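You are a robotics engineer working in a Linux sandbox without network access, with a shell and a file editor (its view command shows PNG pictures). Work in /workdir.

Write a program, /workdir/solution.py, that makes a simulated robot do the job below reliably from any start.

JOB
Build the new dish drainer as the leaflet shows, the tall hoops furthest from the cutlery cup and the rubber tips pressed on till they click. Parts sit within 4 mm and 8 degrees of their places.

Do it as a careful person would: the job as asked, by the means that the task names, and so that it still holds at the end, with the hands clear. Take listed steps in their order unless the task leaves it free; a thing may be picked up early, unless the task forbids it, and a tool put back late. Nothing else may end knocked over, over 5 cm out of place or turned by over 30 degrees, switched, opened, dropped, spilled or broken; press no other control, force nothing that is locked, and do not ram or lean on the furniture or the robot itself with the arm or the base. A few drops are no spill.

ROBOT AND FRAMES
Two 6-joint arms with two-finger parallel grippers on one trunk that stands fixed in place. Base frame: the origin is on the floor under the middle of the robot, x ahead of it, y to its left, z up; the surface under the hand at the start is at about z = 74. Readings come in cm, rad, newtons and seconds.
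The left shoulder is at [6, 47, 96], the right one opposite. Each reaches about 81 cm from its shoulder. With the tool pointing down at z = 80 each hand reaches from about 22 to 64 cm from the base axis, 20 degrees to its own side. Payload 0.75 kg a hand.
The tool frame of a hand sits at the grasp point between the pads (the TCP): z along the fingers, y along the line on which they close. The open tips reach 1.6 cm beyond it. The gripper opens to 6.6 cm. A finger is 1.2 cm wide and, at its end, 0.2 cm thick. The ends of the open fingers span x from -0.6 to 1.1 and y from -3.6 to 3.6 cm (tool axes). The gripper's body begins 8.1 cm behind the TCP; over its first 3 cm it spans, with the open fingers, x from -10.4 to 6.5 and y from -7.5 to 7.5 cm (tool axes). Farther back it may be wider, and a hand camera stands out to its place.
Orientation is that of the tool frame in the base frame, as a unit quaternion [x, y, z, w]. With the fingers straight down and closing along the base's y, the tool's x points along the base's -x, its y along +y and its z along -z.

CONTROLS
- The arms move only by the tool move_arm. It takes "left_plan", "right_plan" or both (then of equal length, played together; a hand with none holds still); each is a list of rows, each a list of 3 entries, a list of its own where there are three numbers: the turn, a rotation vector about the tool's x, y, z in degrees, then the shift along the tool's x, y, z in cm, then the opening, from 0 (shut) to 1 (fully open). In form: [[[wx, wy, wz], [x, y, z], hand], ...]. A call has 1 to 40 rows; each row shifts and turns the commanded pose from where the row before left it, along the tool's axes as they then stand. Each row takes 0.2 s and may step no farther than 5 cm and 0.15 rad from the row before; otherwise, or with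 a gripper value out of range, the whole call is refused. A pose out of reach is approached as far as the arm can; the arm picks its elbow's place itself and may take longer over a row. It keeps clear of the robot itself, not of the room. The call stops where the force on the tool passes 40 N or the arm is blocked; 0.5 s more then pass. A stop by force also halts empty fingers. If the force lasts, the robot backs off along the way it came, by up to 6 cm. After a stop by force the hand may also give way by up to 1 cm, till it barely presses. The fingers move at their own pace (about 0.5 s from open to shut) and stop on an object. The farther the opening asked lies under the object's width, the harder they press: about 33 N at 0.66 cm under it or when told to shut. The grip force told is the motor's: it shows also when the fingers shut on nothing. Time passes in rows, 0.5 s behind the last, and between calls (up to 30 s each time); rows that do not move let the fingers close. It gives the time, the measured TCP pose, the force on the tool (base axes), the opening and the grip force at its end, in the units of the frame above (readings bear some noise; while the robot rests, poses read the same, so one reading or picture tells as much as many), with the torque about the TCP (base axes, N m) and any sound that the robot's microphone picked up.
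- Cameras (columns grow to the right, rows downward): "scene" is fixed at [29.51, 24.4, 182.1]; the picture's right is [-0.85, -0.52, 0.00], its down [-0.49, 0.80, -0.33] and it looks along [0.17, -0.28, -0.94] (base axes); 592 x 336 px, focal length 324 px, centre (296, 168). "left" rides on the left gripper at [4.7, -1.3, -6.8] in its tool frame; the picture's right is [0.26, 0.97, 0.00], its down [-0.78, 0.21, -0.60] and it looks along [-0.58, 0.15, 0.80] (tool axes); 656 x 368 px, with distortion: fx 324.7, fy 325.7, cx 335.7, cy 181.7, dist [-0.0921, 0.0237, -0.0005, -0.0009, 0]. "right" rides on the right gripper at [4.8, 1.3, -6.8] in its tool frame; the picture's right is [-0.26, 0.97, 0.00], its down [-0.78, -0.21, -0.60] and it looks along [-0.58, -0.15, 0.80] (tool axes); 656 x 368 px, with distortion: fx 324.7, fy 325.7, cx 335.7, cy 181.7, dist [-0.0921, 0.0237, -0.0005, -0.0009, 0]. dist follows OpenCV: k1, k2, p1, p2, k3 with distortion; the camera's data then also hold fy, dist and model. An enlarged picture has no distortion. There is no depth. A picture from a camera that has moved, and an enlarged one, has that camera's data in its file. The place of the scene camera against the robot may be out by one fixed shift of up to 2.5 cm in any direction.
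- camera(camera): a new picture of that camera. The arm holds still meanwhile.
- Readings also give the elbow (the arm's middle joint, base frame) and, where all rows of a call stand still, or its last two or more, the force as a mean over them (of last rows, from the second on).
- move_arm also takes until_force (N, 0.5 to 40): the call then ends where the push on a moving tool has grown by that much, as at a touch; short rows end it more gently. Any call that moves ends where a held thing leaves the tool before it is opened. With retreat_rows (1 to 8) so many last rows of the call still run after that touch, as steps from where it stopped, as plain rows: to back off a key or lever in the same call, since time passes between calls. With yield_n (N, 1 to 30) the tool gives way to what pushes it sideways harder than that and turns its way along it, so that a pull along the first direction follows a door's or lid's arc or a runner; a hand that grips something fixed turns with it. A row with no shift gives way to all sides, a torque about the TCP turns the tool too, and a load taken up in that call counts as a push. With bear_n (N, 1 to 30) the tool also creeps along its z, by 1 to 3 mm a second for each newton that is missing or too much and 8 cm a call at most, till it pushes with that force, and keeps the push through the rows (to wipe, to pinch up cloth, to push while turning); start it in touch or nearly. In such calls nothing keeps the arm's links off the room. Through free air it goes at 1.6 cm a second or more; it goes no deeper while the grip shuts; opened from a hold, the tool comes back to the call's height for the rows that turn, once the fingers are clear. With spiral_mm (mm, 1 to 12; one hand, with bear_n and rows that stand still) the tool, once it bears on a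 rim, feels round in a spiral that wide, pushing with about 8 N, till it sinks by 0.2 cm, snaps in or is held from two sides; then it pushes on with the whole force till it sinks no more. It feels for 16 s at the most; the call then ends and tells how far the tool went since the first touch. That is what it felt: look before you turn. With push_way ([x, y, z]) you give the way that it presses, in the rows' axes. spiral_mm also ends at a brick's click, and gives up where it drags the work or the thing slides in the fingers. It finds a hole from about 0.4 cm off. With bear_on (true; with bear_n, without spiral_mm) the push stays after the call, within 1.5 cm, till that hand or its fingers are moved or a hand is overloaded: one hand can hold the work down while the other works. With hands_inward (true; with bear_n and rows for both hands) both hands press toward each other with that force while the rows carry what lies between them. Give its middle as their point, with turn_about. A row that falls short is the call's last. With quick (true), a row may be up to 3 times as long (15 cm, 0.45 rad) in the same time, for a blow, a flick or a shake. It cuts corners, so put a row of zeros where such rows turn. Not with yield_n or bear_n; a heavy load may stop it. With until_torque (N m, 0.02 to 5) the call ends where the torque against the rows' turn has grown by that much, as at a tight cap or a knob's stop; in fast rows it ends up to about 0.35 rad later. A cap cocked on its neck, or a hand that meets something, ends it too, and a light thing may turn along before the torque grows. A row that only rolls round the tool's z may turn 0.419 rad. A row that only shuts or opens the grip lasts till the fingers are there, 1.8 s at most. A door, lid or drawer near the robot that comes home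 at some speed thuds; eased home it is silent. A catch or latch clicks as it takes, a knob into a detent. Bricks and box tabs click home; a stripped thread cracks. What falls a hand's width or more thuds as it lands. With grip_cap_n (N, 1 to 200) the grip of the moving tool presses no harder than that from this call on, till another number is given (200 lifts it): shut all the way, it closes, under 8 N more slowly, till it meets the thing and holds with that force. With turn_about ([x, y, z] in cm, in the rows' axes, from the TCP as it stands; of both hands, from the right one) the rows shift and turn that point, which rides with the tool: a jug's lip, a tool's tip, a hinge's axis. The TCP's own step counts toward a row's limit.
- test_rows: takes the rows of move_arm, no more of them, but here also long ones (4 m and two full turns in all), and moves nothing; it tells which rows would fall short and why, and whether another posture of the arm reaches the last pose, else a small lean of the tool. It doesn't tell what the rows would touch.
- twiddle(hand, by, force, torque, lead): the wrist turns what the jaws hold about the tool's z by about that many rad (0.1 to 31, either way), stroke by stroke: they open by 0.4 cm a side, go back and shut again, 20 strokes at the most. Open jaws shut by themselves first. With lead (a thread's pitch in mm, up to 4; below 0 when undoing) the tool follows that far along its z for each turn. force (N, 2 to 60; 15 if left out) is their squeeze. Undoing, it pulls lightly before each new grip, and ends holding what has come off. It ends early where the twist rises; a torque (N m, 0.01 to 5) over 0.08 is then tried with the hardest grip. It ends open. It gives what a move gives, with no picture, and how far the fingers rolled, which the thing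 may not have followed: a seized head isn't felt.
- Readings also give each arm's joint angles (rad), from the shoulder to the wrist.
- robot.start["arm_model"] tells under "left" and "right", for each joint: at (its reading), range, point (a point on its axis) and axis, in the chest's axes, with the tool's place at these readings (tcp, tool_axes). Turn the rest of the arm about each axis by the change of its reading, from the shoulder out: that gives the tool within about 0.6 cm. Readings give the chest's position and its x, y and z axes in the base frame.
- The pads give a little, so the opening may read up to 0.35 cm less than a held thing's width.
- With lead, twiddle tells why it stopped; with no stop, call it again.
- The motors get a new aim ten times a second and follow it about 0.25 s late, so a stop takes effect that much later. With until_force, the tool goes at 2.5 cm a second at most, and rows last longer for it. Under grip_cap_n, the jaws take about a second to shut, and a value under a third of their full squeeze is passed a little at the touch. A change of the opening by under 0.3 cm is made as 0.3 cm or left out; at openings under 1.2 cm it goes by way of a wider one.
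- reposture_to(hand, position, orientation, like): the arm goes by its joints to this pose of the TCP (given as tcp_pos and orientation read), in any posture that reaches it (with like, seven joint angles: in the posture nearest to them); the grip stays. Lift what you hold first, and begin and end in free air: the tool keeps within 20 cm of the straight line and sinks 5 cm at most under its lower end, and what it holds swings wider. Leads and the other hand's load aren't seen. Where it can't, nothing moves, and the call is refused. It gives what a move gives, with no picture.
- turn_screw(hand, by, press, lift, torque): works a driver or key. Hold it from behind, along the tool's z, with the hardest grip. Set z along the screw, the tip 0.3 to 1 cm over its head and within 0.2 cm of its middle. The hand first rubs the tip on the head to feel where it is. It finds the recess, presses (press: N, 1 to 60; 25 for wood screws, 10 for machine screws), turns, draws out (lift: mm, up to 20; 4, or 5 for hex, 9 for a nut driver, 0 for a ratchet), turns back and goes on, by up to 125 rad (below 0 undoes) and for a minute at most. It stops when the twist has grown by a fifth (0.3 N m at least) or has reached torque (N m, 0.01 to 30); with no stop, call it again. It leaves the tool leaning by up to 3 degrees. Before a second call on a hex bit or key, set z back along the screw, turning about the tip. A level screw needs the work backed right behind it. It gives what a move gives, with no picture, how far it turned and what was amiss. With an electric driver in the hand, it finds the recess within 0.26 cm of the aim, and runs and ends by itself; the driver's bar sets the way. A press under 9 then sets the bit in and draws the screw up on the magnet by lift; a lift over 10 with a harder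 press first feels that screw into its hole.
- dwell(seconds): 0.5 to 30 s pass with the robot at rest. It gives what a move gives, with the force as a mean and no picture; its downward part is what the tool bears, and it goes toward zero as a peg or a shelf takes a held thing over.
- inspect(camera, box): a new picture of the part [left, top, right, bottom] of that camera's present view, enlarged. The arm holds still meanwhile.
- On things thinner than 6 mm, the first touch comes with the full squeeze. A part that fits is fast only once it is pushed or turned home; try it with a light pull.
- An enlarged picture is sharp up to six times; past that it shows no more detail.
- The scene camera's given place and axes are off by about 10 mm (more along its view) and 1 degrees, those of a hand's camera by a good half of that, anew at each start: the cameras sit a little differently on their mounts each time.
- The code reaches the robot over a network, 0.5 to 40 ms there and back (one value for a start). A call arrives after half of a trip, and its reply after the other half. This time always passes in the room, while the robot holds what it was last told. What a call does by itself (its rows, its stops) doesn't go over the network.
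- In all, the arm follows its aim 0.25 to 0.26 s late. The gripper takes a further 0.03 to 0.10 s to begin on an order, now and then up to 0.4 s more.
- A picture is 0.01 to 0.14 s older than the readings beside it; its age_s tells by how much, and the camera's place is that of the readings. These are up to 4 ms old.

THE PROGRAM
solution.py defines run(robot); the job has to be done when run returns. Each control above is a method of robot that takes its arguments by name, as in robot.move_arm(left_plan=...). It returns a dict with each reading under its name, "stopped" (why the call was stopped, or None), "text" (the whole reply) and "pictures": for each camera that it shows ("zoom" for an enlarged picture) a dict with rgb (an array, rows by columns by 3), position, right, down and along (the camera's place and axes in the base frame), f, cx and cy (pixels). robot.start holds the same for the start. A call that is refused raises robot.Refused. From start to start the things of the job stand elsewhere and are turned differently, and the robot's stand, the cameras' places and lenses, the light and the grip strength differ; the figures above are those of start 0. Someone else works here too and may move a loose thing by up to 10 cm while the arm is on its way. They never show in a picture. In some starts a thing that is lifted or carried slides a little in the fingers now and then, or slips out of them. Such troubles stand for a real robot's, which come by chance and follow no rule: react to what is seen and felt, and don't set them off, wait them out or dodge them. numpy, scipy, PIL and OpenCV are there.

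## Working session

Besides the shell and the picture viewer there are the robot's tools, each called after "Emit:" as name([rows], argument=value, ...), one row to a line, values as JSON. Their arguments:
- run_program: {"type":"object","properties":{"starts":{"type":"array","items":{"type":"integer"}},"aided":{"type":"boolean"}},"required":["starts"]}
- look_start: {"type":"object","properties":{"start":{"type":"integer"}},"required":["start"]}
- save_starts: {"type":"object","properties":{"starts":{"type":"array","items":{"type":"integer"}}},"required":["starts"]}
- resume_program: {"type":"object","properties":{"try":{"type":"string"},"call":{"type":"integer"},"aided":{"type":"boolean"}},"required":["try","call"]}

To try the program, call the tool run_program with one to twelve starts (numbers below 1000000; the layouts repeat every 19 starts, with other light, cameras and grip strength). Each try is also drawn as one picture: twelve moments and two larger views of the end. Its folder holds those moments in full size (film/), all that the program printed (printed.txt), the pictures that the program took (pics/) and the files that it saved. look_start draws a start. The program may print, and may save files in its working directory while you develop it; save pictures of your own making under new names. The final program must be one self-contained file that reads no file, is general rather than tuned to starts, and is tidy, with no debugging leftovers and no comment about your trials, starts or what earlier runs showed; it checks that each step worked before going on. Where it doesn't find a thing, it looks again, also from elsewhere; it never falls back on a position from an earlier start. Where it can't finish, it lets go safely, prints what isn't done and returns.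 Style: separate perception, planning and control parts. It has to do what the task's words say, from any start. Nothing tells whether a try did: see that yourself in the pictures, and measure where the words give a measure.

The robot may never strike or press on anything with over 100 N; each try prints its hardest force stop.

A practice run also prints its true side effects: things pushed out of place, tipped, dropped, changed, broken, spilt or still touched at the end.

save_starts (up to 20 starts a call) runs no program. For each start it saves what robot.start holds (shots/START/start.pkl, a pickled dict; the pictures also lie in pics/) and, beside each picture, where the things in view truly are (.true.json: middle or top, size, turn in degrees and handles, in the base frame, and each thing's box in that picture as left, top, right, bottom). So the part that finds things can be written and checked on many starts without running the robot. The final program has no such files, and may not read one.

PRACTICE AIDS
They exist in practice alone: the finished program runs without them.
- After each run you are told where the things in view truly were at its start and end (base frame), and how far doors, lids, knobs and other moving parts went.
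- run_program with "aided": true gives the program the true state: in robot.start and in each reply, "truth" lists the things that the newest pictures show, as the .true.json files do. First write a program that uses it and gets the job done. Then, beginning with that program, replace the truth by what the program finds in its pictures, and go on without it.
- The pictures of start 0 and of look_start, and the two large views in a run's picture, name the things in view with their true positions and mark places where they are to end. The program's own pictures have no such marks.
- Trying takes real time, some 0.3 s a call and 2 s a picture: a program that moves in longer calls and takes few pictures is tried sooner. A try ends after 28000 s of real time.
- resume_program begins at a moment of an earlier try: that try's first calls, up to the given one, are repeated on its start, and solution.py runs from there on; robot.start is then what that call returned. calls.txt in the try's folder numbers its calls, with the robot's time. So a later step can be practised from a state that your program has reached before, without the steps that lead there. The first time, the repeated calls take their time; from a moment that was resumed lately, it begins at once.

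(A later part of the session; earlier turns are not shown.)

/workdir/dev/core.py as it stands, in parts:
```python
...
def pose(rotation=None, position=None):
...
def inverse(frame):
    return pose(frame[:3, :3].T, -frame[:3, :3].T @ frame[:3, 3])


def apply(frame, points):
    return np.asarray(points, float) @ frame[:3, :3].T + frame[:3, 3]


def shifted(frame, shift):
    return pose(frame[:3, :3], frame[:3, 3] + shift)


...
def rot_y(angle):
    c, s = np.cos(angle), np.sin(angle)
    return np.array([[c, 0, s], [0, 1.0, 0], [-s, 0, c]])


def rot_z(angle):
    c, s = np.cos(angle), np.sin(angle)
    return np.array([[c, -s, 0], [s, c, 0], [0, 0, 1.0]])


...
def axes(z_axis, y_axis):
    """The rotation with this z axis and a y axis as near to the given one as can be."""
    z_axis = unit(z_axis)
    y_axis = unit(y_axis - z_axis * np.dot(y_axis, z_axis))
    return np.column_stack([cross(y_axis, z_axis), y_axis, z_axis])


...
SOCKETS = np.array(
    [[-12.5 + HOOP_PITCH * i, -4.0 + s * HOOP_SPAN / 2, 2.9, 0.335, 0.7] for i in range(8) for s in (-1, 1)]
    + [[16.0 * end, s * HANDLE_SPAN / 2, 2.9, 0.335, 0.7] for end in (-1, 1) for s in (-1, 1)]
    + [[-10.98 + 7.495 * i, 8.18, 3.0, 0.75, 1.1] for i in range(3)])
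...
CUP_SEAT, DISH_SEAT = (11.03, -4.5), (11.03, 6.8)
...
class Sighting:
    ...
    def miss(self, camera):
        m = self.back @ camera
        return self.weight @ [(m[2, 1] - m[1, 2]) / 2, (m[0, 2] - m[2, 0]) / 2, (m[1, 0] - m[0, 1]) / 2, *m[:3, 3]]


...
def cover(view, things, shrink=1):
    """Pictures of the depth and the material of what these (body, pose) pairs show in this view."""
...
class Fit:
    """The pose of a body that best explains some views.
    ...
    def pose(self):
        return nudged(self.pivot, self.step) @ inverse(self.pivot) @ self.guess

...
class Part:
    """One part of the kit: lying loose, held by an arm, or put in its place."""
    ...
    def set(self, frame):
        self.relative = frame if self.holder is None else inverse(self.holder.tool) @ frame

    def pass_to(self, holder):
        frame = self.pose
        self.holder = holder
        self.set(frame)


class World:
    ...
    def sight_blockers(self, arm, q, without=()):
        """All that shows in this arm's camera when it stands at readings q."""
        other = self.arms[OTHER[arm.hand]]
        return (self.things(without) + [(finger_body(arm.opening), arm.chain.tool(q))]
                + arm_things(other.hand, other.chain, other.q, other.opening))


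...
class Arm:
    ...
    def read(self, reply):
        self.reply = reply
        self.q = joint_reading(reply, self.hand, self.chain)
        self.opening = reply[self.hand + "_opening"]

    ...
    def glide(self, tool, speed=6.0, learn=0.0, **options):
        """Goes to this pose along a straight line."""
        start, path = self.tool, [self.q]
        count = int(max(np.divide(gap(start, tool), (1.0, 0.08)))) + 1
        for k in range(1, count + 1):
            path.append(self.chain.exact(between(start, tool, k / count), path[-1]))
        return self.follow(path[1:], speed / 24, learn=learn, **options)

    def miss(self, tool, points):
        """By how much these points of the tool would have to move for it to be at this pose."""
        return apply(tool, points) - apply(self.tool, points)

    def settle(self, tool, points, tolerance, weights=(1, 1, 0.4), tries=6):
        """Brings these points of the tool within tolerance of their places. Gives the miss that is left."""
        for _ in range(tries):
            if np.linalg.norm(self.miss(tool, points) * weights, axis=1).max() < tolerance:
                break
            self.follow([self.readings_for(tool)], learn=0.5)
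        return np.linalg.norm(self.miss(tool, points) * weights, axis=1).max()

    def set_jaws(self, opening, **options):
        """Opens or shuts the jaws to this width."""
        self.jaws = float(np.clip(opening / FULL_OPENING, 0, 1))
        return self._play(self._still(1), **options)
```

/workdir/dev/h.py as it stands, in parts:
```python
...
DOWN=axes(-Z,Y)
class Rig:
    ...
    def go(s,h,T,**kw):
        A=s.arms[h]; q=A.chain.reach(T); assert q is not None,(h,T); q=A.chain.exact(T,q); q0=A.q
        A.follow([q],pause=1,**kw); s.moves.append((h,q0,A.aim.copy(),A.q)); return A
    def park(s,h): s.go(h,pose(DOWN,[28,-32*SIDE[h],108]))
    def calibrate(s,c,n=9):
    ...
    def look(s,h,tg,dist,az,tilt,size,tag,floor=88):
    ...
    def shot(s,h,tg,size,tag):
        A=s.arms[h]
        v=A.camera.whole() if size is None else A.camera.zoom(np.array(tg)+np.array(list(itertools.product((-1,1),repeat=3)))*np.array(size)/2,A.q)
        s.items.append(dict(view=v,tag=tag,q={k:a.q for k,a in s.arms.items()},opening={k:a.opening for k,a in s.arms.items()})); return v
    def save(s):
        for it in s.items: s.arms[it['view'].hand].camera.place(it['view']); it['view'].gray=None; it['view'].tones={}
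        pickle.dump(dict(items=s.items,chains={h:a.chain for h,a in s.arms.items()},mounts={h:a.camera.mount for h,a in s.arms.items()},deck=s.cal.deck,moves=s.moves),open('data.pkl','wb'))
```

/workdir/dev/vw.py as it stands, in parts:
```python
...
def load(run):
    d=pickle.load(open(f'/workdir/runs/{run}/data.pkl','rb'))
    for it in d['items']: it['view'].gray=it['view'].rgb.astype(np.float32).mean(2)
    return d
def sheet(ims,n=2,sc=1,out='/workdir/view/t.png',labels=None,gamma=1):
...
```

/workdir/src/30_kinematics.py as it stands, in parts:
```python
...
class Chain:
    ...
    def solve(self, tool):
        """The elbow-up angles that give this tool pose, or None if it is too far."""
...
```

View /workdir/view/t.png

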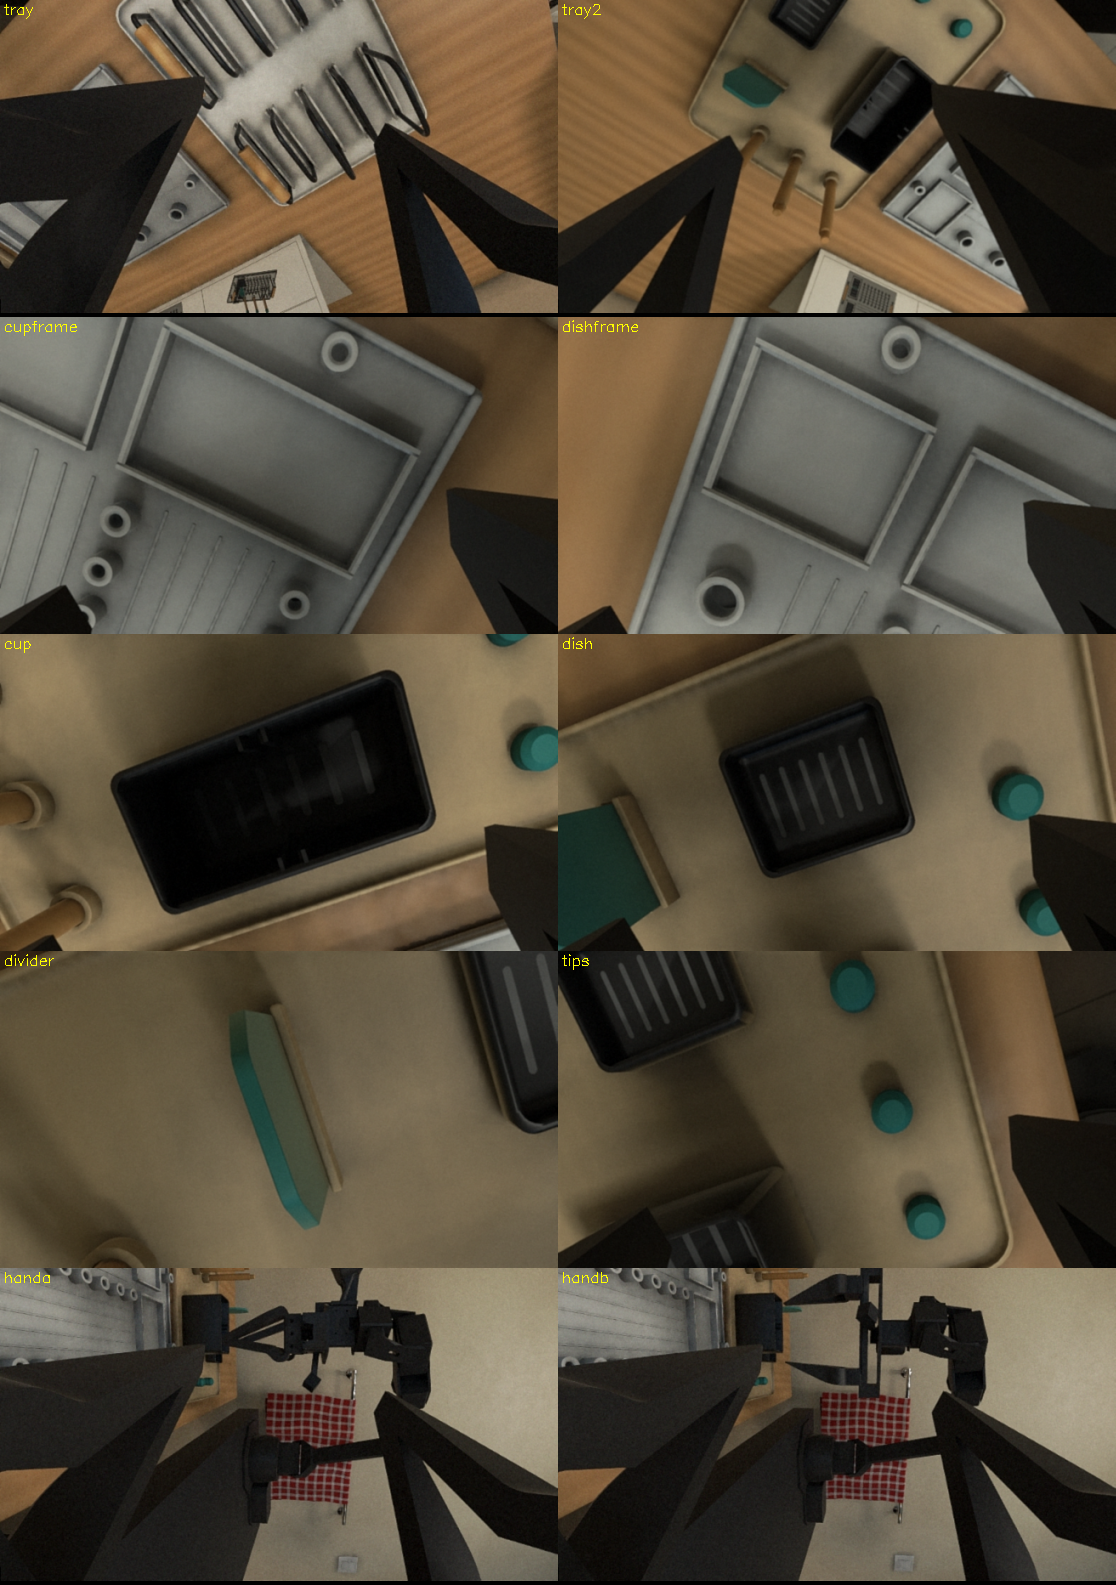

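```bash
cd /workdir && cat > dev/e14.py <<'E'
import sys; sys.path.insert(0,'/workdir/dev')
from h import *
def run(robot):
    sys.stdout=open('log.txt','w',buffering=1)
    R=Rig(robot); R.calibrate([41,-3,75.5]); D=R.cal.deck; W=R.world; L=R.arms['left']; A=R.arms['right']
    r=np.radians
    def say(tag,arm): print(tag,'stopped',arm.reply['stopped'],'F',arm.reply[arm.hand+'_contact_force'],'open',arm.opening,'sound',arm.reply.get('sound'),[k for k in arm.reply if 'sound' in k])
    try:
        # hands close together
        L.set_jaws(0); A.set_jaws(2)
        for half in (45,25):
            TL=pose(axes([0,-np.sin(r(half)),-np.cos(r(half))],X),[36,0,100]); TR=pose(axes([0,np.sin(r(half)),-np.cos(r(half))],-X),[36,0,100])
            print(np.degrees(L.chain.solve(TL)),np.degrees(A.chain.solve(TR)))
            R.go('left',shifted(TL,[0,6,0])); R.go('right',shifted(TR,[0,-6,0])); L.glide(shifted(TL,[0,2,0]))
            for d in (4,2,1,0):
                T=shifted(TR,[0,-d,0]); A.glide(T,3); print('half',half,'dist',d+2,A.miss(T,[[0,0,0]]),A.reply['stopped'],A.reply['right_contact_force'],A.reply['text'][:0])
            print(A.reply['text'])
            R.shot('right',None,None,'close')
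            A.glide(shifted(TR,[0,-10,0])); L.glide(shifted(TL,[0,10,0]))
        R.park('left'); R.park('right'); L.set_jaws(6.6); A.set_jaws(6.6)
        def measure(part,arm,dirs,size,spread,pivot=None,dist=24,floor=-1e9,low=86):
            vs=[];oth=[]
            for az,tilt in dirs:
                n=len(R.items); R.look(arm.hand,apply(part.pose,part.body.middle),dist,r(az),r(tilt),size,part.kind,low)
                if len(R.items)>n: v=R.items[-1]['view']; vs.append(v); oth.append(cover(v,W.sight_blockers(arm,arm.q,[part])))
            f=Fit(vs,oth,part.body,part.pose,part.pose if pivot is None else pivot,spread,floor)
            print('fit',part.kind,f.step[:3]*57.3,f.step[3:],f.count,round(f.quality,2),f.pose[:3,3]); part.set(f.pose)
        def pick(part,G,opening,up=6):
            A.set_jaws(opening); R.go('right',shifted(G,[0,0,14])); A.glide(shifted(G,[0,0,3])); A.settle(shifted(G,[0,0,3]),[[0,0,0]],.08)
            A.glide(G,3); A.settle(G,[[0,0,0]],.1); A.set_jaws(0); say('closed',A); print(A.miss(G,[[0,0,0]])); part.pass_to(A); A.glide(shifted(A.tool,[0,0,up])); say('lifted',A)
        def place(part,seat,hs,dirs,size,high=8):
            def at(h): return shifted(seat,[0,0,h])@inverse(part.relative)
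            R.go('right',at(hs[0]+high),pace=.6); A.glide(at(hs[0]+1.2)); measure(part,L,dirs,size,[.06,.06,.03,.3,.1,.3],A.tool)
            keys=apply(part.relative,[[0,0,0]]); A.glide(at(hs[0]+.3),3); print('settle',A.settle(at(hs[0]),keys,.05))
            for h in hs[1:]:
                A.glide(at(h),3); print('  ',h,(inverse(seat)@part.pose)[:3,3]); say('    ',A); 
                if 'click' in A.reply['text']: print(A.reply['text'])
            R.shot('left',apply(seat,part.body.middle),np.array(size)*1.5,'in')
        def release(part,opening):
            A.set_jaws(opening); part.pass_to(None); A.glide(shifted(A.tool,[0,0,4]),4); A.glide(shifted(A.tool,[0,0,6]))
        def tool(az,pitch,p): return pose(rot_z(r(az))@rot_y(-r(pitch))@DOWN,p)
        post=Part('post',pose(None,[52.4,-28.8,74.4])); W.parts.append(post)
        measure(post,A,((0,45),(60,45)),[3,3,13],[.02,.02,1e-3,.5,.5,.1],floor=76,low=89)
        pick(post,tool(25,40,apply(post.pose,[0,0,10.2])),3)
        seat=D@pose(None,[*SOCKETS[22,:2],1.4]); seat[:3,:3]=rot_z(r(20))
        place(post,seat,(1.9,1.2,.5,-.3),((-20,55),(-75,55)),[3,3,13],10); release(post,3); R.park('right')
        post.set(seat); measure(post,L,((-20,55),(-75,55)),[3,3,13],[.04,.04,1e-3,.1,.1,.2],floor=77.2,low=89); R.park('left')
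        tip=Part('tip',pose(None,[28.6,-28.1,74.4])); W.parts.append(tip); A.set_jaws(6.6)
        measure(tip,A,((0,30),(90,30)),[3,3,3],[.01,.01,1e-3,.5,.5,.1],dist=20)
        pick(tip,tool(80,40,apply(tip.pose,[0,0,1.2]))@pose(None,[-.2,0,-.7]),3,12)
        seat=post.pose@pose(None,[0,0,11.0]); seat[:3,:3]=rot_z(r(-35))
        place(tip,seat,(1.35,.9,.6,.3,0,-.3,-.6,-1,-1.5),((-20,65),(-75,65)),[4,4,5],5)
        A.glide(shifted(A.tool,[0,0,.2]),3)
        release(tip,3); R.shot('left',apply(seat,[0,0,1]),[4,4,6],'tipon')
        A.set_jaws(0); T=tool(45,40,apply(seat,[0,0,2]))@pose(None,[0.3,0,-1.7]); A.glide(shifted(T,[0,0,1.2])); A.settle(shifted(T,[0,0,1.2]),[[0,0,0]],.06)
        for h in (.6,.3,0,-.3,-.6,-1,-1.4,-1.8):
            A.glide(shifted(T,[0,0,h]),3); print('press',h,A.miss(T,[[0,0,1.7]])); say('   ',A)
            if 'click' in A.reply['text']: print(A.reply['text'])
        R.shot('left',apply(seat,[0,0,1]),[4,4,6],'press')
        A.glide(shifted(T,[0,0,5])); R.shot('left',apply(seat,[0,0,1]),[4,4,6],'tipon'); R.park('right'); R.park('left')
        dish=Part('dish',pose(rot_z(r(-3)),[36.6,-42.3,74.4])); W.parts.append(dish); A.set_jaws(6.6)
        measure(dish,A,((0,30),(90,30)),[10,10,3],[.01,.01,.1,.7,.7,.1])
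        pick(dish,dish.pose@pose(axes(-Z,X),[-3.3,0,2.5+.2]),2,12)
        seat=D@pose(rot_z(np.pi/2),[*DISH_SEAT,1.4])
        place(dish,seat,(1.2,.6,.1,-.3),((-20,55),(-110,55)),[9,9,3],10); release(dish,2); R.park('right'); R.park('left')
        cup=Part('cup',pose(rot_z(r(-3)),[40,-30.3,74.4])); W.parts.append(cup); A.set_jaws(6.6)
        measure(cup,A,((0,30),(90,30)),[12,8,8],[.01,.01,.1,.5,.5,.1],dist=28,low=90)
        pick(cup,cup.pose@pose(DOWN,[0,0,7.85]),6.6,10)
        seat=D@pose(rot_z(np.pi/2),[*CUP_SEAT,1.4])
        place(cup,seat,(1.6,.8,.1,-.3),((-60,50),(-120,50)),[12,8,8],8); release(cup,6.6); R.park('right')
        cup.set(seat); measure(cup,L,((-60,40),(-120,40)),[12,8,8],[.01,.01,.02,.1,.1,.1],floor=76.8,low=90); R.park('left')
        div=Part('divider',pose(rot_z(r(87)),[44.9,-42.5,74.4])); W.parts.append(div)
        measure(div,A,((0,40),(60,40)),[6,6,10],[.03,.01,.1,.5,.5,.1],floor=76.1,low=90)
        pick(div,div.pose@pose(DOWN,[0,0,9.8]),2,6)
        seat=cup.pose@pose(rot_z(-np.pi/2),[0,0,.3])
        if seat[:3,0]@div.pose[:3,0]<0: seat=seat@pose(rot_z(np.pi))
        place(div,seat,(8,7.2,6.4,5,3,1,.3,-.3),((-50,55),(-130,55)),[6,6,10],4); release(div,2); R.park('right')
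    finally: R.save()
E
cp dev/e14.py solution.py
```

```text
(no output)
```

Emit:
run_program(starts=[5])

```text
start 5: the program crashed; ended at 198 s after 109 calls; force stops 1, the hardest at 40 N; side effects: none; picture: runs/014_start5/film.png
truly, at the start (base frame, cm): drainer deck middle [40.9, -3.0, 75.5], turned -91.0 degrees; tall plate hoop middle [50.0, 40.0, 79.3], turned -90.0 degrees; tall plate hoop middle [34.7, 31.3, 79.3], turned -90.0 degrees; tall plate hoop middle [50.1, 31.4, 79.3], turned -90.0 degrees; tall plate hoop middle [34.6, 39.9, 79.3], turned -90.0 degrees; low saucer hoop middle [50.0, 35.7, 77.6], turned -90.0 degrees; low saucer hoop middle [34.7, 27.0, 77.6], turned -90.0 degrees; low saucer hoop middle [50.1, 27.1, 77.6], turned -90.0 degrees; low saucer hoop middle [34.6, 35.6, 77.6], turned -90.0 degrees; beech drainer handle middle [50.1, 22.8, 77.4], turned -90.0 degrees; beech drainer handle middle [34.7, 22.7, 77.4], turned -90.0 degrees; beech glass post middle [52.2, -28.9, 80.4], turned -93.0 degrees; beech glass post middle [51.9, -34.4, 80.4], turned -93.0 degrees; beech glass post middle [51.7, -39.9, 80.4], turned -93.0 degrees; black cutlery cup middle [39.8, -30.3, 78.4], turned -93.0 degrees; teal cutlery divider middle [44.7, -42.6, 79.3], turned -93.0 degrees
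truly, at the end (base frame, cm): drainer deck middle [40.9, -3.0, 75.5], turned -91.0 degrees; tall plate hoop middle [50.0, 40.0, 79.3], turned -90.0 degrees; tall plate hoop middle [34.7, 31.3, 79.3], turned -90.0 degrees; tall plate hoop middle [50.1, 31.4, 79.3], turned -90.0 degrees; tall plate hoop middle [34.6, 39.9, 79.3], turned -90.0 degrees; low saucer hoop middle [50.0, 35.7, 77.6], turned -90.0 degrees; low saucer hoop middle [34.7, 27.0, 77.6], turned -90.0 degrees; low saucer hoop middle [50.1, 27.1, 77.6], turned -90.0 degrees; low saucer hoop middle [34.6, 35.6, 77.6], turned -90.0 degrees; beech drainer handle middle [50.1, 22.8, 77.4], turned -90.0 degrees; beech drainer handle middle [34.7, 22.7, 77.4], turned -90.0 degrees; beech glass post middle [49.0, -7.2, 81.4], turned -72.0 degrees; beech glass post middle [51.9, -34.4, 80.4], turned -93.0 degrees; beech glass post middle [51.7, -39.9, 80.4], turned -93.0 degrees; black cutlery cup middle [39.8, -30.3, 78.4], turned -93.0 degrees; teal cutlery divider middle [44.7, -42.6, 79.3], turned -93.0 degrees
Traceback (most recent call last):
  File "solution.py", line 49, in run
    measure(tip,A,((0,30),(90,30)),[3,3,3],[.01,.01,1e-3,.5,.5,.1],dist=20)
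    ~~~~~~~^^^^^^^^^^^^^^^^^^^^^^^^^^^^^^^^^^^^^^^^^^^^^^^^^^^^^^^^^^^^^^^^
  File "solution.py", line 26, in measure
    f=Fit(vs,oth,part.body,part.pose,part.pose if pivot is None else pivot,spread,floor)
  File "/workdir/dev/core.py", line 795, in __init__
    if self._search() and self._refine(0.2) and self._refine(0.1):
       ~~~~~~~~~~~~^^
  File "/workdir/dev/core.py", line 819, in _search
    tones, slopes = self._measure(reach)
                    ~~~~~~~~~~~~~^^^^^^^
  File "/workdir/dev/core.py", line 813, in _measure
    return np.vstack([outline.tones for outline in outlines]), np.vstack([o.slopes(pivot) for o in outlines])
           ~~~~~~~~~^^^^^^^^^^^^^^^^^^^^^^^^^^^^^^^^^^^^^^^^^
ValueError: need at least one array to concatenate
```

```bash
cd /workdir && cut -c1-260 runs/014_start5/log.txt | grep -v "^cal"
```

```text
[array([41.12, -2.89, -1.59])] 74.02927837537025 [array([ 0.4 ,  0.06,  0.35, -1.73, -0.35,  1.39]), array([ 1.37,  0.12, -0.15, -3.68, -0.7 , -4.03])]
[ 47.6   19.49  86.29  41.52  45.99 -64.44] [ 47.6   19.48  86.3   41.52  45.99 -64.45]
half 45 dist 6 [[-0.1   0.05  0.25]] None [-6.7, -8.1, -1.7] 
half 45 dist 4 [[-0.11  0.06  0.09]] None [-7.1, -9.1, -0.9] 
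half 45 dist 3 [[-0.04  0.03  0.13]] None [-7.6, -9.1, -1.8] 
half 45 dist 2 [[0.05 0.03 0.18]] None [-7.1, -10.0, -1.1] 
clock: 108.1
left_tcp_pos: [36.14, 2.03, 100.36]
left_orientation: [0.65, 0.649, -0.284, 0.275]
left_contact_force: [-5.6, 6.4, 0.3]
left_torque: [-0.02, 0.08, -0.13]
left_opening: 0.0
left_gripper_force: 17.5
left_joint angles: [0.787, 0.293, 0.0, 1.578, 0.798, 0.813, -1.215]
left_elbow: [16.12, 36.81, 123.0]
right_tcp_pos: [36.47, -0.53, 100.53]
right_orientation: [-0.603, 0.69, 0.306, 0.258]
right_contact_force: [-7.1, -10.0, -1.1]
right_torque: [0.0, 0.08, 0.13]
right_opening: 2.01
right_gripper_force: 0.1
right_joint angles: [0.803, 0.332, 0.0, 1.52, 0.796, 0.813, -1.059]
right_elbow: [16.7, -35.91, 122.4]
right joints allow a turn about the tool's z of: [4.014, -1.92]
chest position: [0.0, -0.01, 96.0]
chest axes: [[1.0, 0.0, 0.0], [0.0, 1.0, 0.0], [0.0, 0.0, 1.0]]
[ 52.11  26.95  66.71  16.38  67.   -41.75] [ 52.11  26.94  66.73  16.38  66.99 -41.75]
half 25 dist 6 [[-2.96  2.58  0.07]] None [-10.0, -29.3, -4.0] 
half 25 dist 4 [[-4.36  3.81 -0.07]] None [-8.6, -35.4, -4.0] 
half 25 dist 3 [[-5.14  4.25 -0.11]] None [-9.4, -38.8, -5.1] 
half 25 dist 2 [[-5.25  5.21 -0.16]] stopped in row 3 (right hand): the force on the tool passed its limit at 40 N (the readings are from after the stop) (hand on the other arm); the commanded pose is now the measured one [5.0, 4.8, 3.2] 
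clock: 128.3
left_tcp_pos: [40.97, 5.99, 100.47]
left_orientation: [0.647, 0.727, -0.158, 0.164]
left_contact_force: [6.9, -6.9, 2.6]
left_torque: [-0.05, 0.15, 0.02]
left_opening: 0.0
left_gripper_force: 17.3
left_joint angles: [0.754, 0.4, 0.0, 1.269, 0.333, 1.143, -0.791]
left_elbow: [18.51, 35.31, 121.29]
right_tcp_pos: [41.31, -5.64, 100.58]
right_orientation: [-0.608, 0.76, 0.174, 0.152]
right_contact_force: [5.0, 4.8, 3.2]
right_torque: [0.06, 0.12, -0.03]
right_opening: 2.01
right_gripper_force: 0.0
right_joint angles: [0.747, 0.422, 0.0, 1.232, 0.351, 1.168, -0.689]
right_elbow: [18.98, -34.89, 120.9]
right joints allow a turn about the tool's z of: [3.665, -2.269]
chest position: [0.0, -0.01, 96.0]
chest axes: [[1.0, 0.0, 0.0], [0.0, 1.0, 0.0], [0.0, 0.0, 1.0]]
stops so far: 1, the hardest at 40 N
stopped in row 3 (right hand): the force on the tool passed its limit at 40 N (the readings are from after the stop) (hand on the other arm); the commanded pose is now the measured one
fit post [ 0.03 -0.14  0.  ] [ 0.12 -0.04  0.03] 155 0.75 [ 52.52 -28.84  74.43]
closed stopped None F [-2.8, -1.2, 0.1] open 1.27 sound None []
[[-0.05 -0.02 -0.03]]
lifted stopped None F [-0.6, -0.5, -6.6] open 1.27 sound None []
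fit post [-0.44 -0.28  0.12] [-0.03 -0.   -0.09] 74 0.72 [49.06 -6.89 78.54]
settle 0.043999905123074945
   1.2 [0.17 0.18 1.41]
     stopped None F [1.4, 0.4, 3.8] open 1.27 sound None []
   0.5 [-0.04  0.05  0.35]
     stopped None F [-2.5, -3.3, 3.5] open 1.25 sound None []
   -0.3 [0.16 0.17 0.05]
     stopped None F [-1.8, 0.2, 7.1] open 1.25 sound None []
fit post [ 0.02 -0.21  0.  ] [ 0.07 -0.03  0.01] 95 0.68 [49.3  -7.08 75.44]
cannot tip 0.0 0.5235987755982988
cannot tip 1.5707963267948966 0.5235987755982988
```

```bash
cd /workdir && python3 - <<'E'
s=open('dev/e14.py').read()
s=s.replace("for half in (45,25):","for half in ():")
s=s.replace("[.01,.01,1e-3,.5,.5,.1],dist=20)","[.01,.01,1e-3,.5,.5,.1],dist=25,low=85)").replace("measure(tip,A,((0,30),(90,30))","measure(tip,A,((170,25),(90,35))")
s=s.replace("measure(dish,A,((0,30),(90,30)),[10,10,3],[.01,.01,.1,.7,.7,.1])","measure(dish,A,((0,30),(90,30)),[10,10,3],[.01,.01,.1,.7,.7,.1],dist=27)")
s=s.replace("dist=28,low=90","dist=30,low=88").replace("floor=76.1,low=90","floor=76.1,low=88,dist=27").replace("floor=76.8,low=90","floor=76.8,low=89,dist=28")
open('dev/e14.py','w').write(s)
E
cp dev/e14.py solution.py
```

```text
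(no output)
```

Emit:
run_program(starts=[5])

```text
start 5: the program ran to its end; ended at 448 s after 277 calls; force stops 0; side effects: none; picture: runs/015_start5/film.png
truly, at the start (base frame, cm): drainer deck middle [40.9, -3.0, 75.5], turned -91.0 degrees; tall plate hoop middle [50.0, 40.0, 79.3], turned -90.0 degrees; tall plate hoop middle [34.7, 31.3, 79.3], turned -90.0 degrees; tall plate hoop middle [50.1, 31.4, 79.3], turned -90.0 degrees; tall plate hoop middle [34.6, 39.9, 79.3], turned -90.0 degrees; low saucer hoop middle [50.0, 35.7, 77.6], turned -90.0 degrees; low saucer hoop middle [34.7, 27.0, 77.6], turned -90.0 degrees; low saucer hoop middle [50.1, 27.1, 77.6], turned -90.0 degrees; low saucer hoop middle [34.6, 35.6, 77.6], turned -90.0 degrees; beech drainer handle middle [50.1, 22.8, 77.4], turned -90.0 degrees; beech drainer handle middle [34.7, 22.7, 77.4], turned -90.0 degrees; beech glass post middle [52.2, -28.9, 80.4], turned -93.0 degrees; beech glass post middle [51.9, -34.4, 80.4], turned -93.0 degrees; beech glass post middle [51.7, -39.9, 80.4], turned -93.0 degrees; black cutlery cup middle [39.8, -30.3, 78.4], turned -93.0 degrees; teal cutlery divider middle [44.7, -42.6, 79.3], turned -93.0 degrees
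truly, at the end (base frame, cm): drainer deck middle [40.9, -3.0, 75.5], turned -91.0 degrees; tall plate hoop middle [50.0, 40.0, 79.3], turned -90.0 degrees; tall plate hoop middle [34.7, 31.3, 79.3], turned -90.0 degrees; tall plate hoop middle [50.1, 31.4, 79.3], turned -90.0 degrees; tall plate hoop middle [34.6, 39.9, 79.3], turned -90.0 degrees; low saucer hoop middle [50.0, 35.7, 77.6], turned -90.0 degrees; low saucer hoop middle [34.7, 27.0, 77.6], turned -90.0 degrees; low saucer hoop middle [50.1, 27.1, 77.6], turned -90.0 degrees; low saucer hoop middle [34.6, 35.6, 77.6], turned -90.0 degrees; beech drainer handle middle [50.1, 22.8, 77.4], turned -90.0 degrees; beech drainer handle middle [34.7, 22.7, 77.4], turned -90.0 degrees; beech glass post middle [49.3, -6.7, 81.5], turned -76.0 degrees; beech glass post middle [51.9, -34.4, 80.4], turned -93.0 degrees; beech glass post middle [51.7, -39.9, 80.4], turned -93.0 degrees; black cutlery cup middle [37.5, -13.8, 80.6], turned -92.0 degrees; teal cutlery divider middle [44.7, -42.6, 79.3], turned -93.0 degrees
```

```bash
cd /workdir && cut -c1-200 runs/015_start5/log.txt | grep -v "^cal" | grep -v "^left_\|^right_\|^chest\|^right j"
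```

```text
[array([41.13, -2.9 , -1.59])] 74.00103606988506 [array([ 0.4 ,  0.11,  0.22, -1.71, -0.38,  1.38]), array([ 1.37,  0.04, -0.08, -3.69, -0.72, -4.03])]
fit post [ 0.1  -0.13  0.  ] [ 0.14 -0.01  0.03] 154 0.77 [ 52.54 -28.81  74.43]
closed stopped None F [-2.7, -2.3, 3.1] open 1.27 sound None []
[[-0.03  0.08  0.13]]
lifted stopped None F [-0.1, -0.1, -6.4] open 1.27 sound None []
fit post [ 0.74 -0.99 -0.2 ] [ 0.08 -0.12 -0.02] 120 0.7 [49.28 -7.09 78.43]
settle 0.05422364244079438
   1.2 [ 0.17 -0.04  1.33]
     stopped None F [0.7, 1.5, 6.0] open 1.27 sound None []
   0.5 [ 0.09 -0.1   0.46]
     stopped None F [1.0, -0.5, 3.1] open 1.27 sound None []
   -0.3 [ 0.21 -0.07 -0.02]
     stopped None F [-0.3, -0.6, 5.7] open 1.27 sound None []
fit post [ 0.12 -0.26 -0.  ] [ 0.09 -0.02  0.03] 147 0.74 [49.32 -7.07 75.43]
fit tip [ 0.   -0.01  0.  ] [ 0.11  0.38 -0.01] 60 1.0 [ 28.71 -27.72  74.39]
closed stopped None F [-0.8, -1.8, 3.3] open 1.56 sound None []
[[-0.15 -0.02 -0.06]]
lifted stopped None F [-0.9, 0.1, -6.0] open 1.56 sound None []
fit tip [ 0.34 -0.24 -0.04] [ 0.   -0.01  0.09] 17 0.88 [49.29 -7.01 88.93]
settle 0.03734925536667366
   0.9 [-0.05  0.    0.87]
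     stopped None F [-1.2, -1.1, 4.9] open 1.77 sound None []
   0.6 [-0.06  0.11  0.83]
     stopped None F [0.5, 2.1, 5.8] open 1.77 sound None []
   0.3 [-0.01  0.2   0.68]
     stopped None F [-2.4, -3.3, 5.3] open 1.77 sound None []
   0 [0.04 0.24 0.64]
     stopped None F [-2.4, -1.7, 6.6] open 1.77 sound None []
   -0.3 [0.   0.38 0.48]
     stopped None F [-0.1, 2.3, 7.4] open 1.77 sound None []
   -0.6 [0.04 0.42 0.45]
     stopped None F [-2.7, 0.4, 8.8] open 1.77 sound None []
   -1 [0.05 0.56 0.4 ]
     stopped None F [0.8, 0.2, 10.2] open 1.77 sound None []
   -1.5 [0.22 0.71 0.38]
     stopped None F [-2.3, -2.2, 11.1] open 1.77 sound None []
press 0.6 [[-0.02 -0.12 -0.77]]
    stopped None F [0.3, 1.2, 4.7] open 0.0 sound None []
press 0.3 [[-0.23 -0.11 -0.75]]
    stopped None F [1.3, 0.7, 6.1] open 0.0 sound None []
press 0 [[-0.18 -0.22 -0.67]]
    stopped None F [-1.8, -0.5, 8.6] open 0.0 sound None []
press -0.3 [[-0.24 -0.33 -0.63]]
    stopped None F [-0.6, 1.0, 8.3] open 0.0 sound None []
press -0.6 [[-0.34 -0.3  -0.59]]
    stopped None F [1.1, -1.0, 8.0] open 0.0 sound None []
press -1 [[-0.45 -0.42 -0.5 ]]
    stopped None F [-1.2, 1.3, 10.3] open 0.0 sound None []
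press -1.4 [[-0.23 -0.29  0.36]]
    stopped None F [-0.4, -0.1, 9.1] open 0.0 sound None []
press -1.8 [[0.05 0.05 1.93]]
    stopped None F [-0.5, -0.1, 2.2] open 0.0 sound None []
fit dish [-0.24  0.03  0.2 ] [-0.54  0.19 -0.07] 192 0.7 [ 36.07 -42.08  74.33]
closed stopped None F [-6.3, -1.5, 3.1] open 0.21 sound None []
[[ 0.02  0.08 -0.08]]
lifted stopped None F [0.0, -0.7, -6.2] open 0.21 sound None []
fit dish [ 1.46 -1.07  0.64] [-0.2   0.   -0.08] 122 0.52 [ 47.38 -14.28  77.78]
settle 1.102793292754292
   0.6 [ 0.21 -0.97  1.5 ]
     stopped None F [1.9, -0.7, 3.7] open 0.21 sound None []
   0.1 [ 0.16 -1.06  1.01]
     stopped None F [-0.1, -1.3, 4.5] open 0.21 sound None []
   -0.3 [ 0.2  -1.04  0.82]
     stopped None F [-3.8, -5.3, 6.4] open 0.21 sound None []
fit cup [-0.36  0.08  0.47] [ 0.06  0.03 -0.1 ] 316 0.72 [ 40.06 -30.28  74.3 ]
closed stopped None F [1.9, 1.2, 3.2] open 5.57 sound None []
[[ 0.67  0.31 -1.08]]
lifted stopped None F [0.1, 0.0, -6.4] open 5.57 sound None []
fit cup [3.72 4.14 0.13] [ 0.3  -0.04 -0.2 ] 133 0.06 [ 38.25 -17.69  82.08]
settle 1.8593543165286246
   0.8 [ 0.86 -1.41  3.86]
     stopped None F [1.8, 0.0, 2.3] open 5.57 sound None []
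   0.1 [ 0.77 -1.48  3.28]
     stopped None F [1.5, 1.5, 1.9] open 5.57 sound None []
   -0.3 [ 0.72 -1.41  2.79]
     stopped None F [1.8, 1.6, 2.6] open 5.57 sound None []
fit cup [ 0.16  0.08 -0.44] [ 0.02 -0.01  0.02] 212 0.21 [ 36.43 -13.84  75.42]
fit divider [-0.14  0.17 -0.37] [ 0.01 -0.14  0.  ] 132 0.99 [ 45.04 -42.49  74.4 ]
closed stopped None F [2.5, 0.0, 2.6] open 0.0 sound None []
[[ 0.34  0.41 -3.31]]
lifted stopped None F [0.6, -0.2, -4.7] open 0.0 sound None []
fit divider [-1.31 -0.3  -0.04] [-0.01  0.01  0.01] 188 0.02 [ 37.05 -13.77  88.07]
settle 2.548352436529951
   7.2 [-0.43 -1.86 11.71]
     stopped None F [10.3, 9.1, 2.7] open 0.0 sound None []
   6.4 [-0.42 -1.81 11.26]
     stopped None F [10.7, 9.1, 2.8] open 0.0 sound None []
   5 [-0.59 -1.72  9.01]
     stopped None F [9.1, 7.5, 1.8] open 0.0 sound None []
   3 [-0.58 -1.69  7.45]
     stopped None F [3.5, 2.6, 2.3] open 0.0 sound None []
   1 [-0.66 -1.47  5.38]
     stopped None F [7.0, 4.6, 1.5] open 0.0 sound None []
   0.3 [-0.6  -1.56  4.88]
     stopped None F [3.9, 3.0, 2.0] open 0.0 sound None []
   -0.3 [-0.56 -1.45  4.33]
     stopped None F [5.0, 3.9, 2.7] open 0.0 sound None []
```

```bash
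cd /workdir && python3 - <<'E'
import sys; sys.path.insert(0,'dev')
from vw import *
d=load('015_start5')
it=d['items']
print([(k,i['tag']) for k,i in enumerate(it)])
ks=[k for k,i in enumerate(it) if i['tag'] in('in','tipon','press')][:6]
sheet([it[k]['view'].rgb for k in ks],3,0.7,labels=[it[k]['tag'] for k in ks],gamma=.7)
for h,q0,aim,q in d['moves'][-34:]: print(h,np.round((aim-q)*1000),np.degrees(q).round())
E
sed -n 150,165p runs/015_start5/calls.txt | cut -c1-200
```

```text
[(0, 'post'), (1, 'post'), (2, 'post'), (3, 'post'), (4, 'in'), (5, 'post'), (6, 'post'), (7, 'tip'), (8, 'tip'), (9, 'tip'), (10, 'tip'), (11, 'in'), (12, 'tipon'), (13, 'press'), (14, 'tipon'), (15, 'dish'), (16, 'dish'), (17, 'dish'), (18, 'dish'), (19, 'in'), (20, 'cup'), (21, 'cup'), (22, 'cup'), (23, 'cup'), (24, 'in'), (25, 'cup'), (26, 'cup'), (27, 'divider'), (28, 'divider'), (29, 'divider'), (30, 'divider'), (31, 'in')]
left [ -1. -19.   4.  -2.  -2.   8.] [ 33. -17. 104.   2.  94.  32.]
right [ 0. -6. -3.  1. -3.  2.] [  28.    3.  113.    9.   69. -157.]
right [  1. -16.  -1.   4.  -2.  10.] [  9. -11. 134.  24.  61. -93.]
right [ 8. -7. -1.  1. -2.  4.] [  15.  -11.  146.   63.   43. -105.]
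right [ 10.  -9. -18. -16.  -5.  23.] [40. 24. 88.  9. 29. -4.]
left [  2.  -9.  -6. -11.  -8.  10.] [ 70.  30.  72. -45.  59.  40.]
left [ -2. -33.   4.  18.  -6. -15.] [  40.   18.   93.   41.   28. -100.]
right [ -5.  -9. -11.  -3.   6.   5.] [ 32. -18. 105.   4.  94.  37.]
left [ -4. -17.   1.  -0.   1.  10.] [ 33. -17. 104.   2.  93.  32.]
right [  5.  -3.  -2.  -4. -15.   2.] [ 11. -27. 140.   1.  57.  -1.]
right [ -2.   0. -20.   3.   3.  -2.] [ -14.    1.  114.   15.   74. -109.]
right [  7. -18.  -0.  -2.   0.   8.] [  9.  -8. 129.   4.  60. 107.]
right [  4.  -1. -34.  -3.  16.   6.] [ 39.  33.  73.   4.  74. 136.]
left [ -2. -17.  -7.  -8.  -9.  -3.] [ 69.  50.  50. -30.  60.  45.]
left [ -530.   132.  -245.  1139.    95. -2805.] [ 69.  50.  49. -27.  60.  38.]
right [ 17. -57. 121. -14. -98. -39.] [ 32. -14.  99.   4.  98.  39.]
left [ -633. -1255.  1500.   258.   134.  -601.] [ 69.  53.  18. -12.  86.  66.]
right [  19.  -23.  107.  -16. -121.  -22.] [ 37. -15. 115.  -3.  73.  26.]
right [ 16.  -3.  59.   2. -88. -53.] [  3.   3.  98.  16.  85. -87.]
right [  27.   -6.   69.  -12. -106.  -17.] [24.  8. 98.  4. 78. 33.]
right [ 120.  -12.   72.    9. -108.   16.] [40. 22. 81.  4. 83. 50.]
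left [ -145.  -434.   822.   362.  -636. -1227.] [ 68.  55.  18. -12.  88.  66.]
left [ -212.   438.  -848.   515.   625. -1294.] [ 58.  25.  79.   4.  37. -56.]
right [  42.  -92.  235.   -9. -189.  -29.] [ 31. -12.  92.   4. 103.  38.]
left [ -147.  -463.   902.   163.  -506. -1100.] [70. 55. 18. -2. 88. 61.]
left [ -184.   212.  -419.   251.   324. -1119.] [ 59.  29.  70.   8.  54. -56.]
left [-1021.  -277.   430.  -159.    -7. -1925.] [ 91.  -3.  80.  11.  94. 143.]
right [   8.   11.  160.   53. -218.  -94.] [  4. -25. 129.   5.  58.   6.]
right [  10.   36.  117.   55. -155. -142.] [-22.  -4. 109.  24.  74. -97.]
right [  34.  -15.  149.    5. -180.  -33.] [  4.  10.  87.   3.  87. -75.]
right [  54.  -75.  244.  -11. -213.  -29.] [ 43.  23.  61.   8. 100. -36.]
left [ -173.  -548.  1081.   287.  -879. -1047.] [ 74.  49.  16. -18.  97.  78.]
left [ -234.   630. -1074.   389.   877. -1008.] [  53.    8.   97.   25.   28. -103.]
right [  30.  -86.  182.   -8. -142.  -26.] [ 31. -15.  95.   4. 101.  38.]
150 235.2 s move_arm
151 235.2 s inspect
152 236.2 s move_arm
153 241.7 s move_arm
154 244.8 s move_arm
155 245.6 s move_arm
156 247.7 s move_arm
157 248.5 s move_arm
158 249.4 s move_arm
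159 252.8 s move_arm
160 255.9 s move_arm
161 258.4 s move_arm
162 261.6 s move_arm
163 261.6 s inspect
164 262.4 s move_arm
165 262.4 s inspect
```

View /workdir/view/t.png

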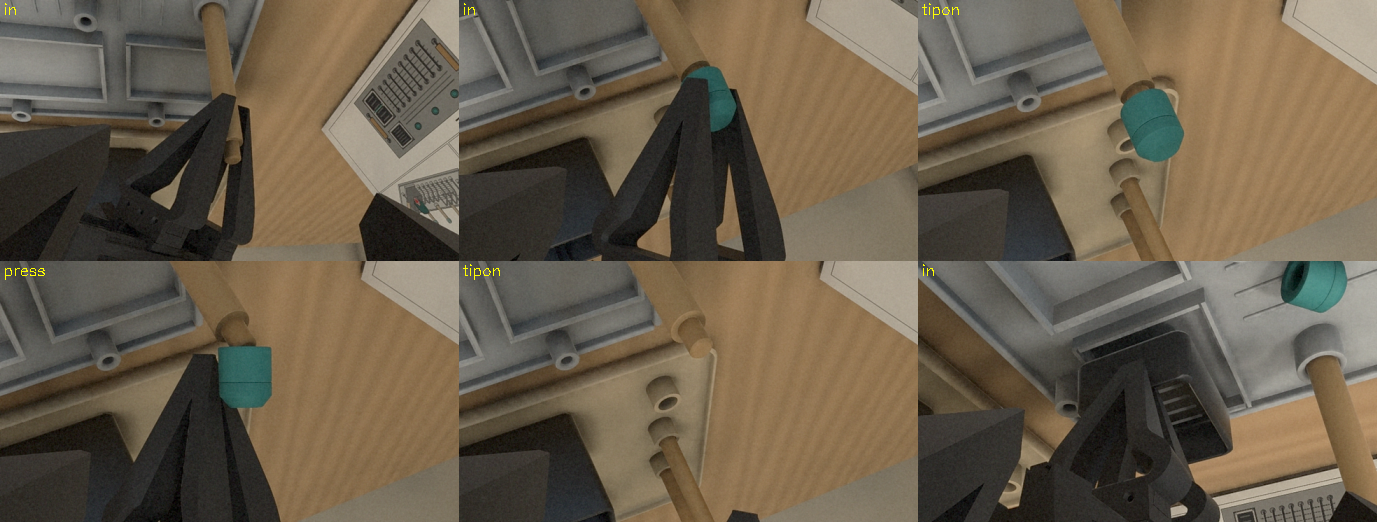

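```bash
cd /workdir && sed -n 165,215p runs/015_start5/calls.txt | awk '{printf "%s:%s:%s  ",$1,$2,substr($4,1,4)}'; cat runs/015_start5/printed.txt | head; ls runs/015_start5/pics | head -3
```

```text
165:262.4:insp  166:263.4:move  167:264.1:move  168:264.9:move  169:265.6:move  170:266.3:move  171:267.1:move  172:267.8:move  173:269.1:move  174:270.5:move  175:271.8:move  176:271.9:insp  177:272.8:move  178:275.1:move  179:277.3:move  180:280.4:move  181:282.5:move  182:283.6:move  183:285.0:move  184:285.0:insp  185:287.8:move  186:287.8:insp  187:288.6:move  188:291.9:move  189:295.1:move  190:295.8:move  191:296.5:move  192:297.3:move  193:298.0:move  194:298.7:move  195:299.5:move  196:302.0:move  197:302.8:move  198:303.5:move  199:304.2:move  200:305.0:move  201:305.7:move  202:306.4:move  203:307.9:move  204:311.0:move  205:313.1:move  206:315.7:move  207:316.4:move  208:316.5:insp  209:320.2:move  210:320.3:insp  211:325.2:move  212:326.0:move  213:326.7:move  214:327.4:move  215:328.2:move  000_left.json
000_left.png
000_right.json
```

```bash
cd /workdir && cat > solution.py <<'E'
def run(robot):
    t=robot.start['text']
    print('\n'.join(l for l in t.split('\n') if not l.startswith('chest')))
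E
```

```text
(no output)
```

Emit:
resume_program(try="015_start5", call=204)

```text
start 5: the program ran to its end; ended at 311 s after 0 calls; force stops 0; side effects: drainer cup is still touched; picture: runs/016_start5/film.png
truly, at the start (base frame, cm): drainer deck middle [40.9, -3.0, 75.5], turned -91.0 degrees; tall plate hoop middle [50.0, 40.0, 79.3], turned -90.0 degrees; tall plate hoop middle [34.7, 31.3, 79.3], turned -90.0 degrees; tall plate hoop middle [50.1, 31.4, 79.3], turned -90.0 degrees; tall plate hoop middle [34.6, 39.9, 79.3], turned -90.0 degrees; low saucer hoop middle [50.0, 35.7, 77.6], turned -90.0 degrees; low saucer hoop middle [34.7, 27.0, 77.6], turned -90.0 degrees; low saucer hoop middle [50.1, 27.1, 77.6], turned -90.0 degrees; low saucer hoop middle [34.6, 35.6, 77.6], turned -90.0 degrees; beech drainer handle middle [50.1, 22.8, 77.4], turned -90.0 degrees; beech drainer handle middle [34.7, 22.7, 77.4], turned -90.0 degrees; beech glass post middle [52.2, -28.9, 80.4], turned -93.0 degrees; beech glass post middle [51.9, -34.4, 80.4], turned -93.0 degrees; beech glass post middle [51.7, -39.9, 80.4], turned -93.0 degrees; black cutlery cup middle [39.8, -30.3, 78.4], turned -93.0 degrees; teal cutlery divider middle [44.7, -42.6, 79.3], turned -93.0 degrees
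truly, at the end (base frame, cm): drainer deck middle [40.9, -3.0, 75.5], turned -91.0 degrees; tall plate hoop middle [50.0, 40.0, 79.3], turned -90.0 degrees; tall plate hoop middle [34.7, 31.3, 79.3], turned -90.0 degrees; tall plate hoop middle [50.1, 31.4, 79.3], turned -90.0 degrees; tall plate hoop middle [34.6, 39.9, 79.3], turned -90.0 degrees; low saucer hoop middle [50.0, 35.7, 77.6], turned -90.0 degrees; low saucer hoop middle [34.7, 27.0, 77.6], turned -90.0 degrees; low saucer hoop middle [50.1, 27.1, 77.6], turned -90.0 degrees; low saucer hoop middle [34.6, 35.6, 77.6], turned -90.0 degrees; beech drainer handle middle [50.1, 22.8, 77.4], turned -90.0 degrees; beech drainer handle middle [34.7, 22.7, 77.4], turned -90.0 degrees; beech glass post middle [49.3, -6.7, 81.5], turned -76.0 degrees; beech glass post middle [51.9, -34.4, 80.4], turned -93.0 degrees; beech glass post middle [51.7, -39.9, 80.4], turned -93.0 degrees; black cutlery cup middle [39.8, -30.6, 89.5], turned -93.0 degrees; black sponge dish middle [47.7, -14.9, 77.5], turned -91.0 degrees
clock: 311.0
left_tcp_pos: [32.78, -10.93, 100.24]
left_orientation: [0.011, 0.976, -0.137, 0.171]
left_contact_force: [-1.2, 3.7, -0.8]
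left_torque: [-0.03, -0.05, 0.0]
left_opening: 6.55
left_gripper_force: 0.1
left_joint angles: [1.204, 0.948, 0.0, 0.297, -0.213, 1.508, 1.152]
left_elbow: [16.01, 21.0, 108.69]
right_tcp_pos: [39.09, -30.53, 94.25]
right_orientation: [0.083, 0.995, 0.001, -0.06]
right_contact_force: [0.6, 0.8, -6.4]
right_torque: [-0.05, -0.14, -0.06]
right_opening: 5.57
right_gripper_force: 23.0
right_joint angles: [0.429, 0.169, 0.0, 1.759, 0.063, 1.319, 0.574]
right_elbow: [15.91, -42.5, 124.57]
right joints allow a turn about the tool's z of: [2.443, -3.491]
```

```bash
cd /workdir && grep -n inspect runs/015_start5/calls.txt | sed -n 15,20p; sed -n 118,152p runs/015_start5/calls.txt | awk '{printf "%s:%s:%s  ",$1,$2,substr($4,1,4)}'
```

```text
144:144 222.8 s inspect
149:149 232.4 s inspect
151:151 235.2 s inspect
163:163 261.6 s inspect
165:165 262.4 s inspect
176:176 271.9 s inspect
118:194.5:move  119:195.5:move  120:196.6:move  121:197.9:move  122:198.0:insp  123:200.1:move  124:201.1:move  125:203.6:move  126:205.6:move  127:205.6:insp  128:206.6:move  129:209.3:move  130:210.1:move  131:210.9:move  132:211.6:move  133:212.3:move  134:213.5:move  135:214.3:move  136:215.1:move  137:215.8:move  138:216.9:move  139:218.1:move  140:219.2:move  141:220.3:move  142:220.4:insp  143:222.7:move  144:222.8:insp  145:225.1:move  146:229.7:move  147:230.8:move  148:232.3:move  149:232.4:insp  150:235.2:move  151:235.2:insp  152:236.2:move  
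```

```bash
cd /workdir && cat > solution.py <<'E'
def run(robot):
    t=robot.start['text']
    print('\n'.join(l for l in t.split('\n') if not l.startswith('chest') and ('joint' in l or not l.startswith(('left_','right_')))))
    print({k:v for k,v in robot.start.items() if not k.startswith(('left_','right_','text','pictures','arm_model'))})
E
```

```text
(no output)
```

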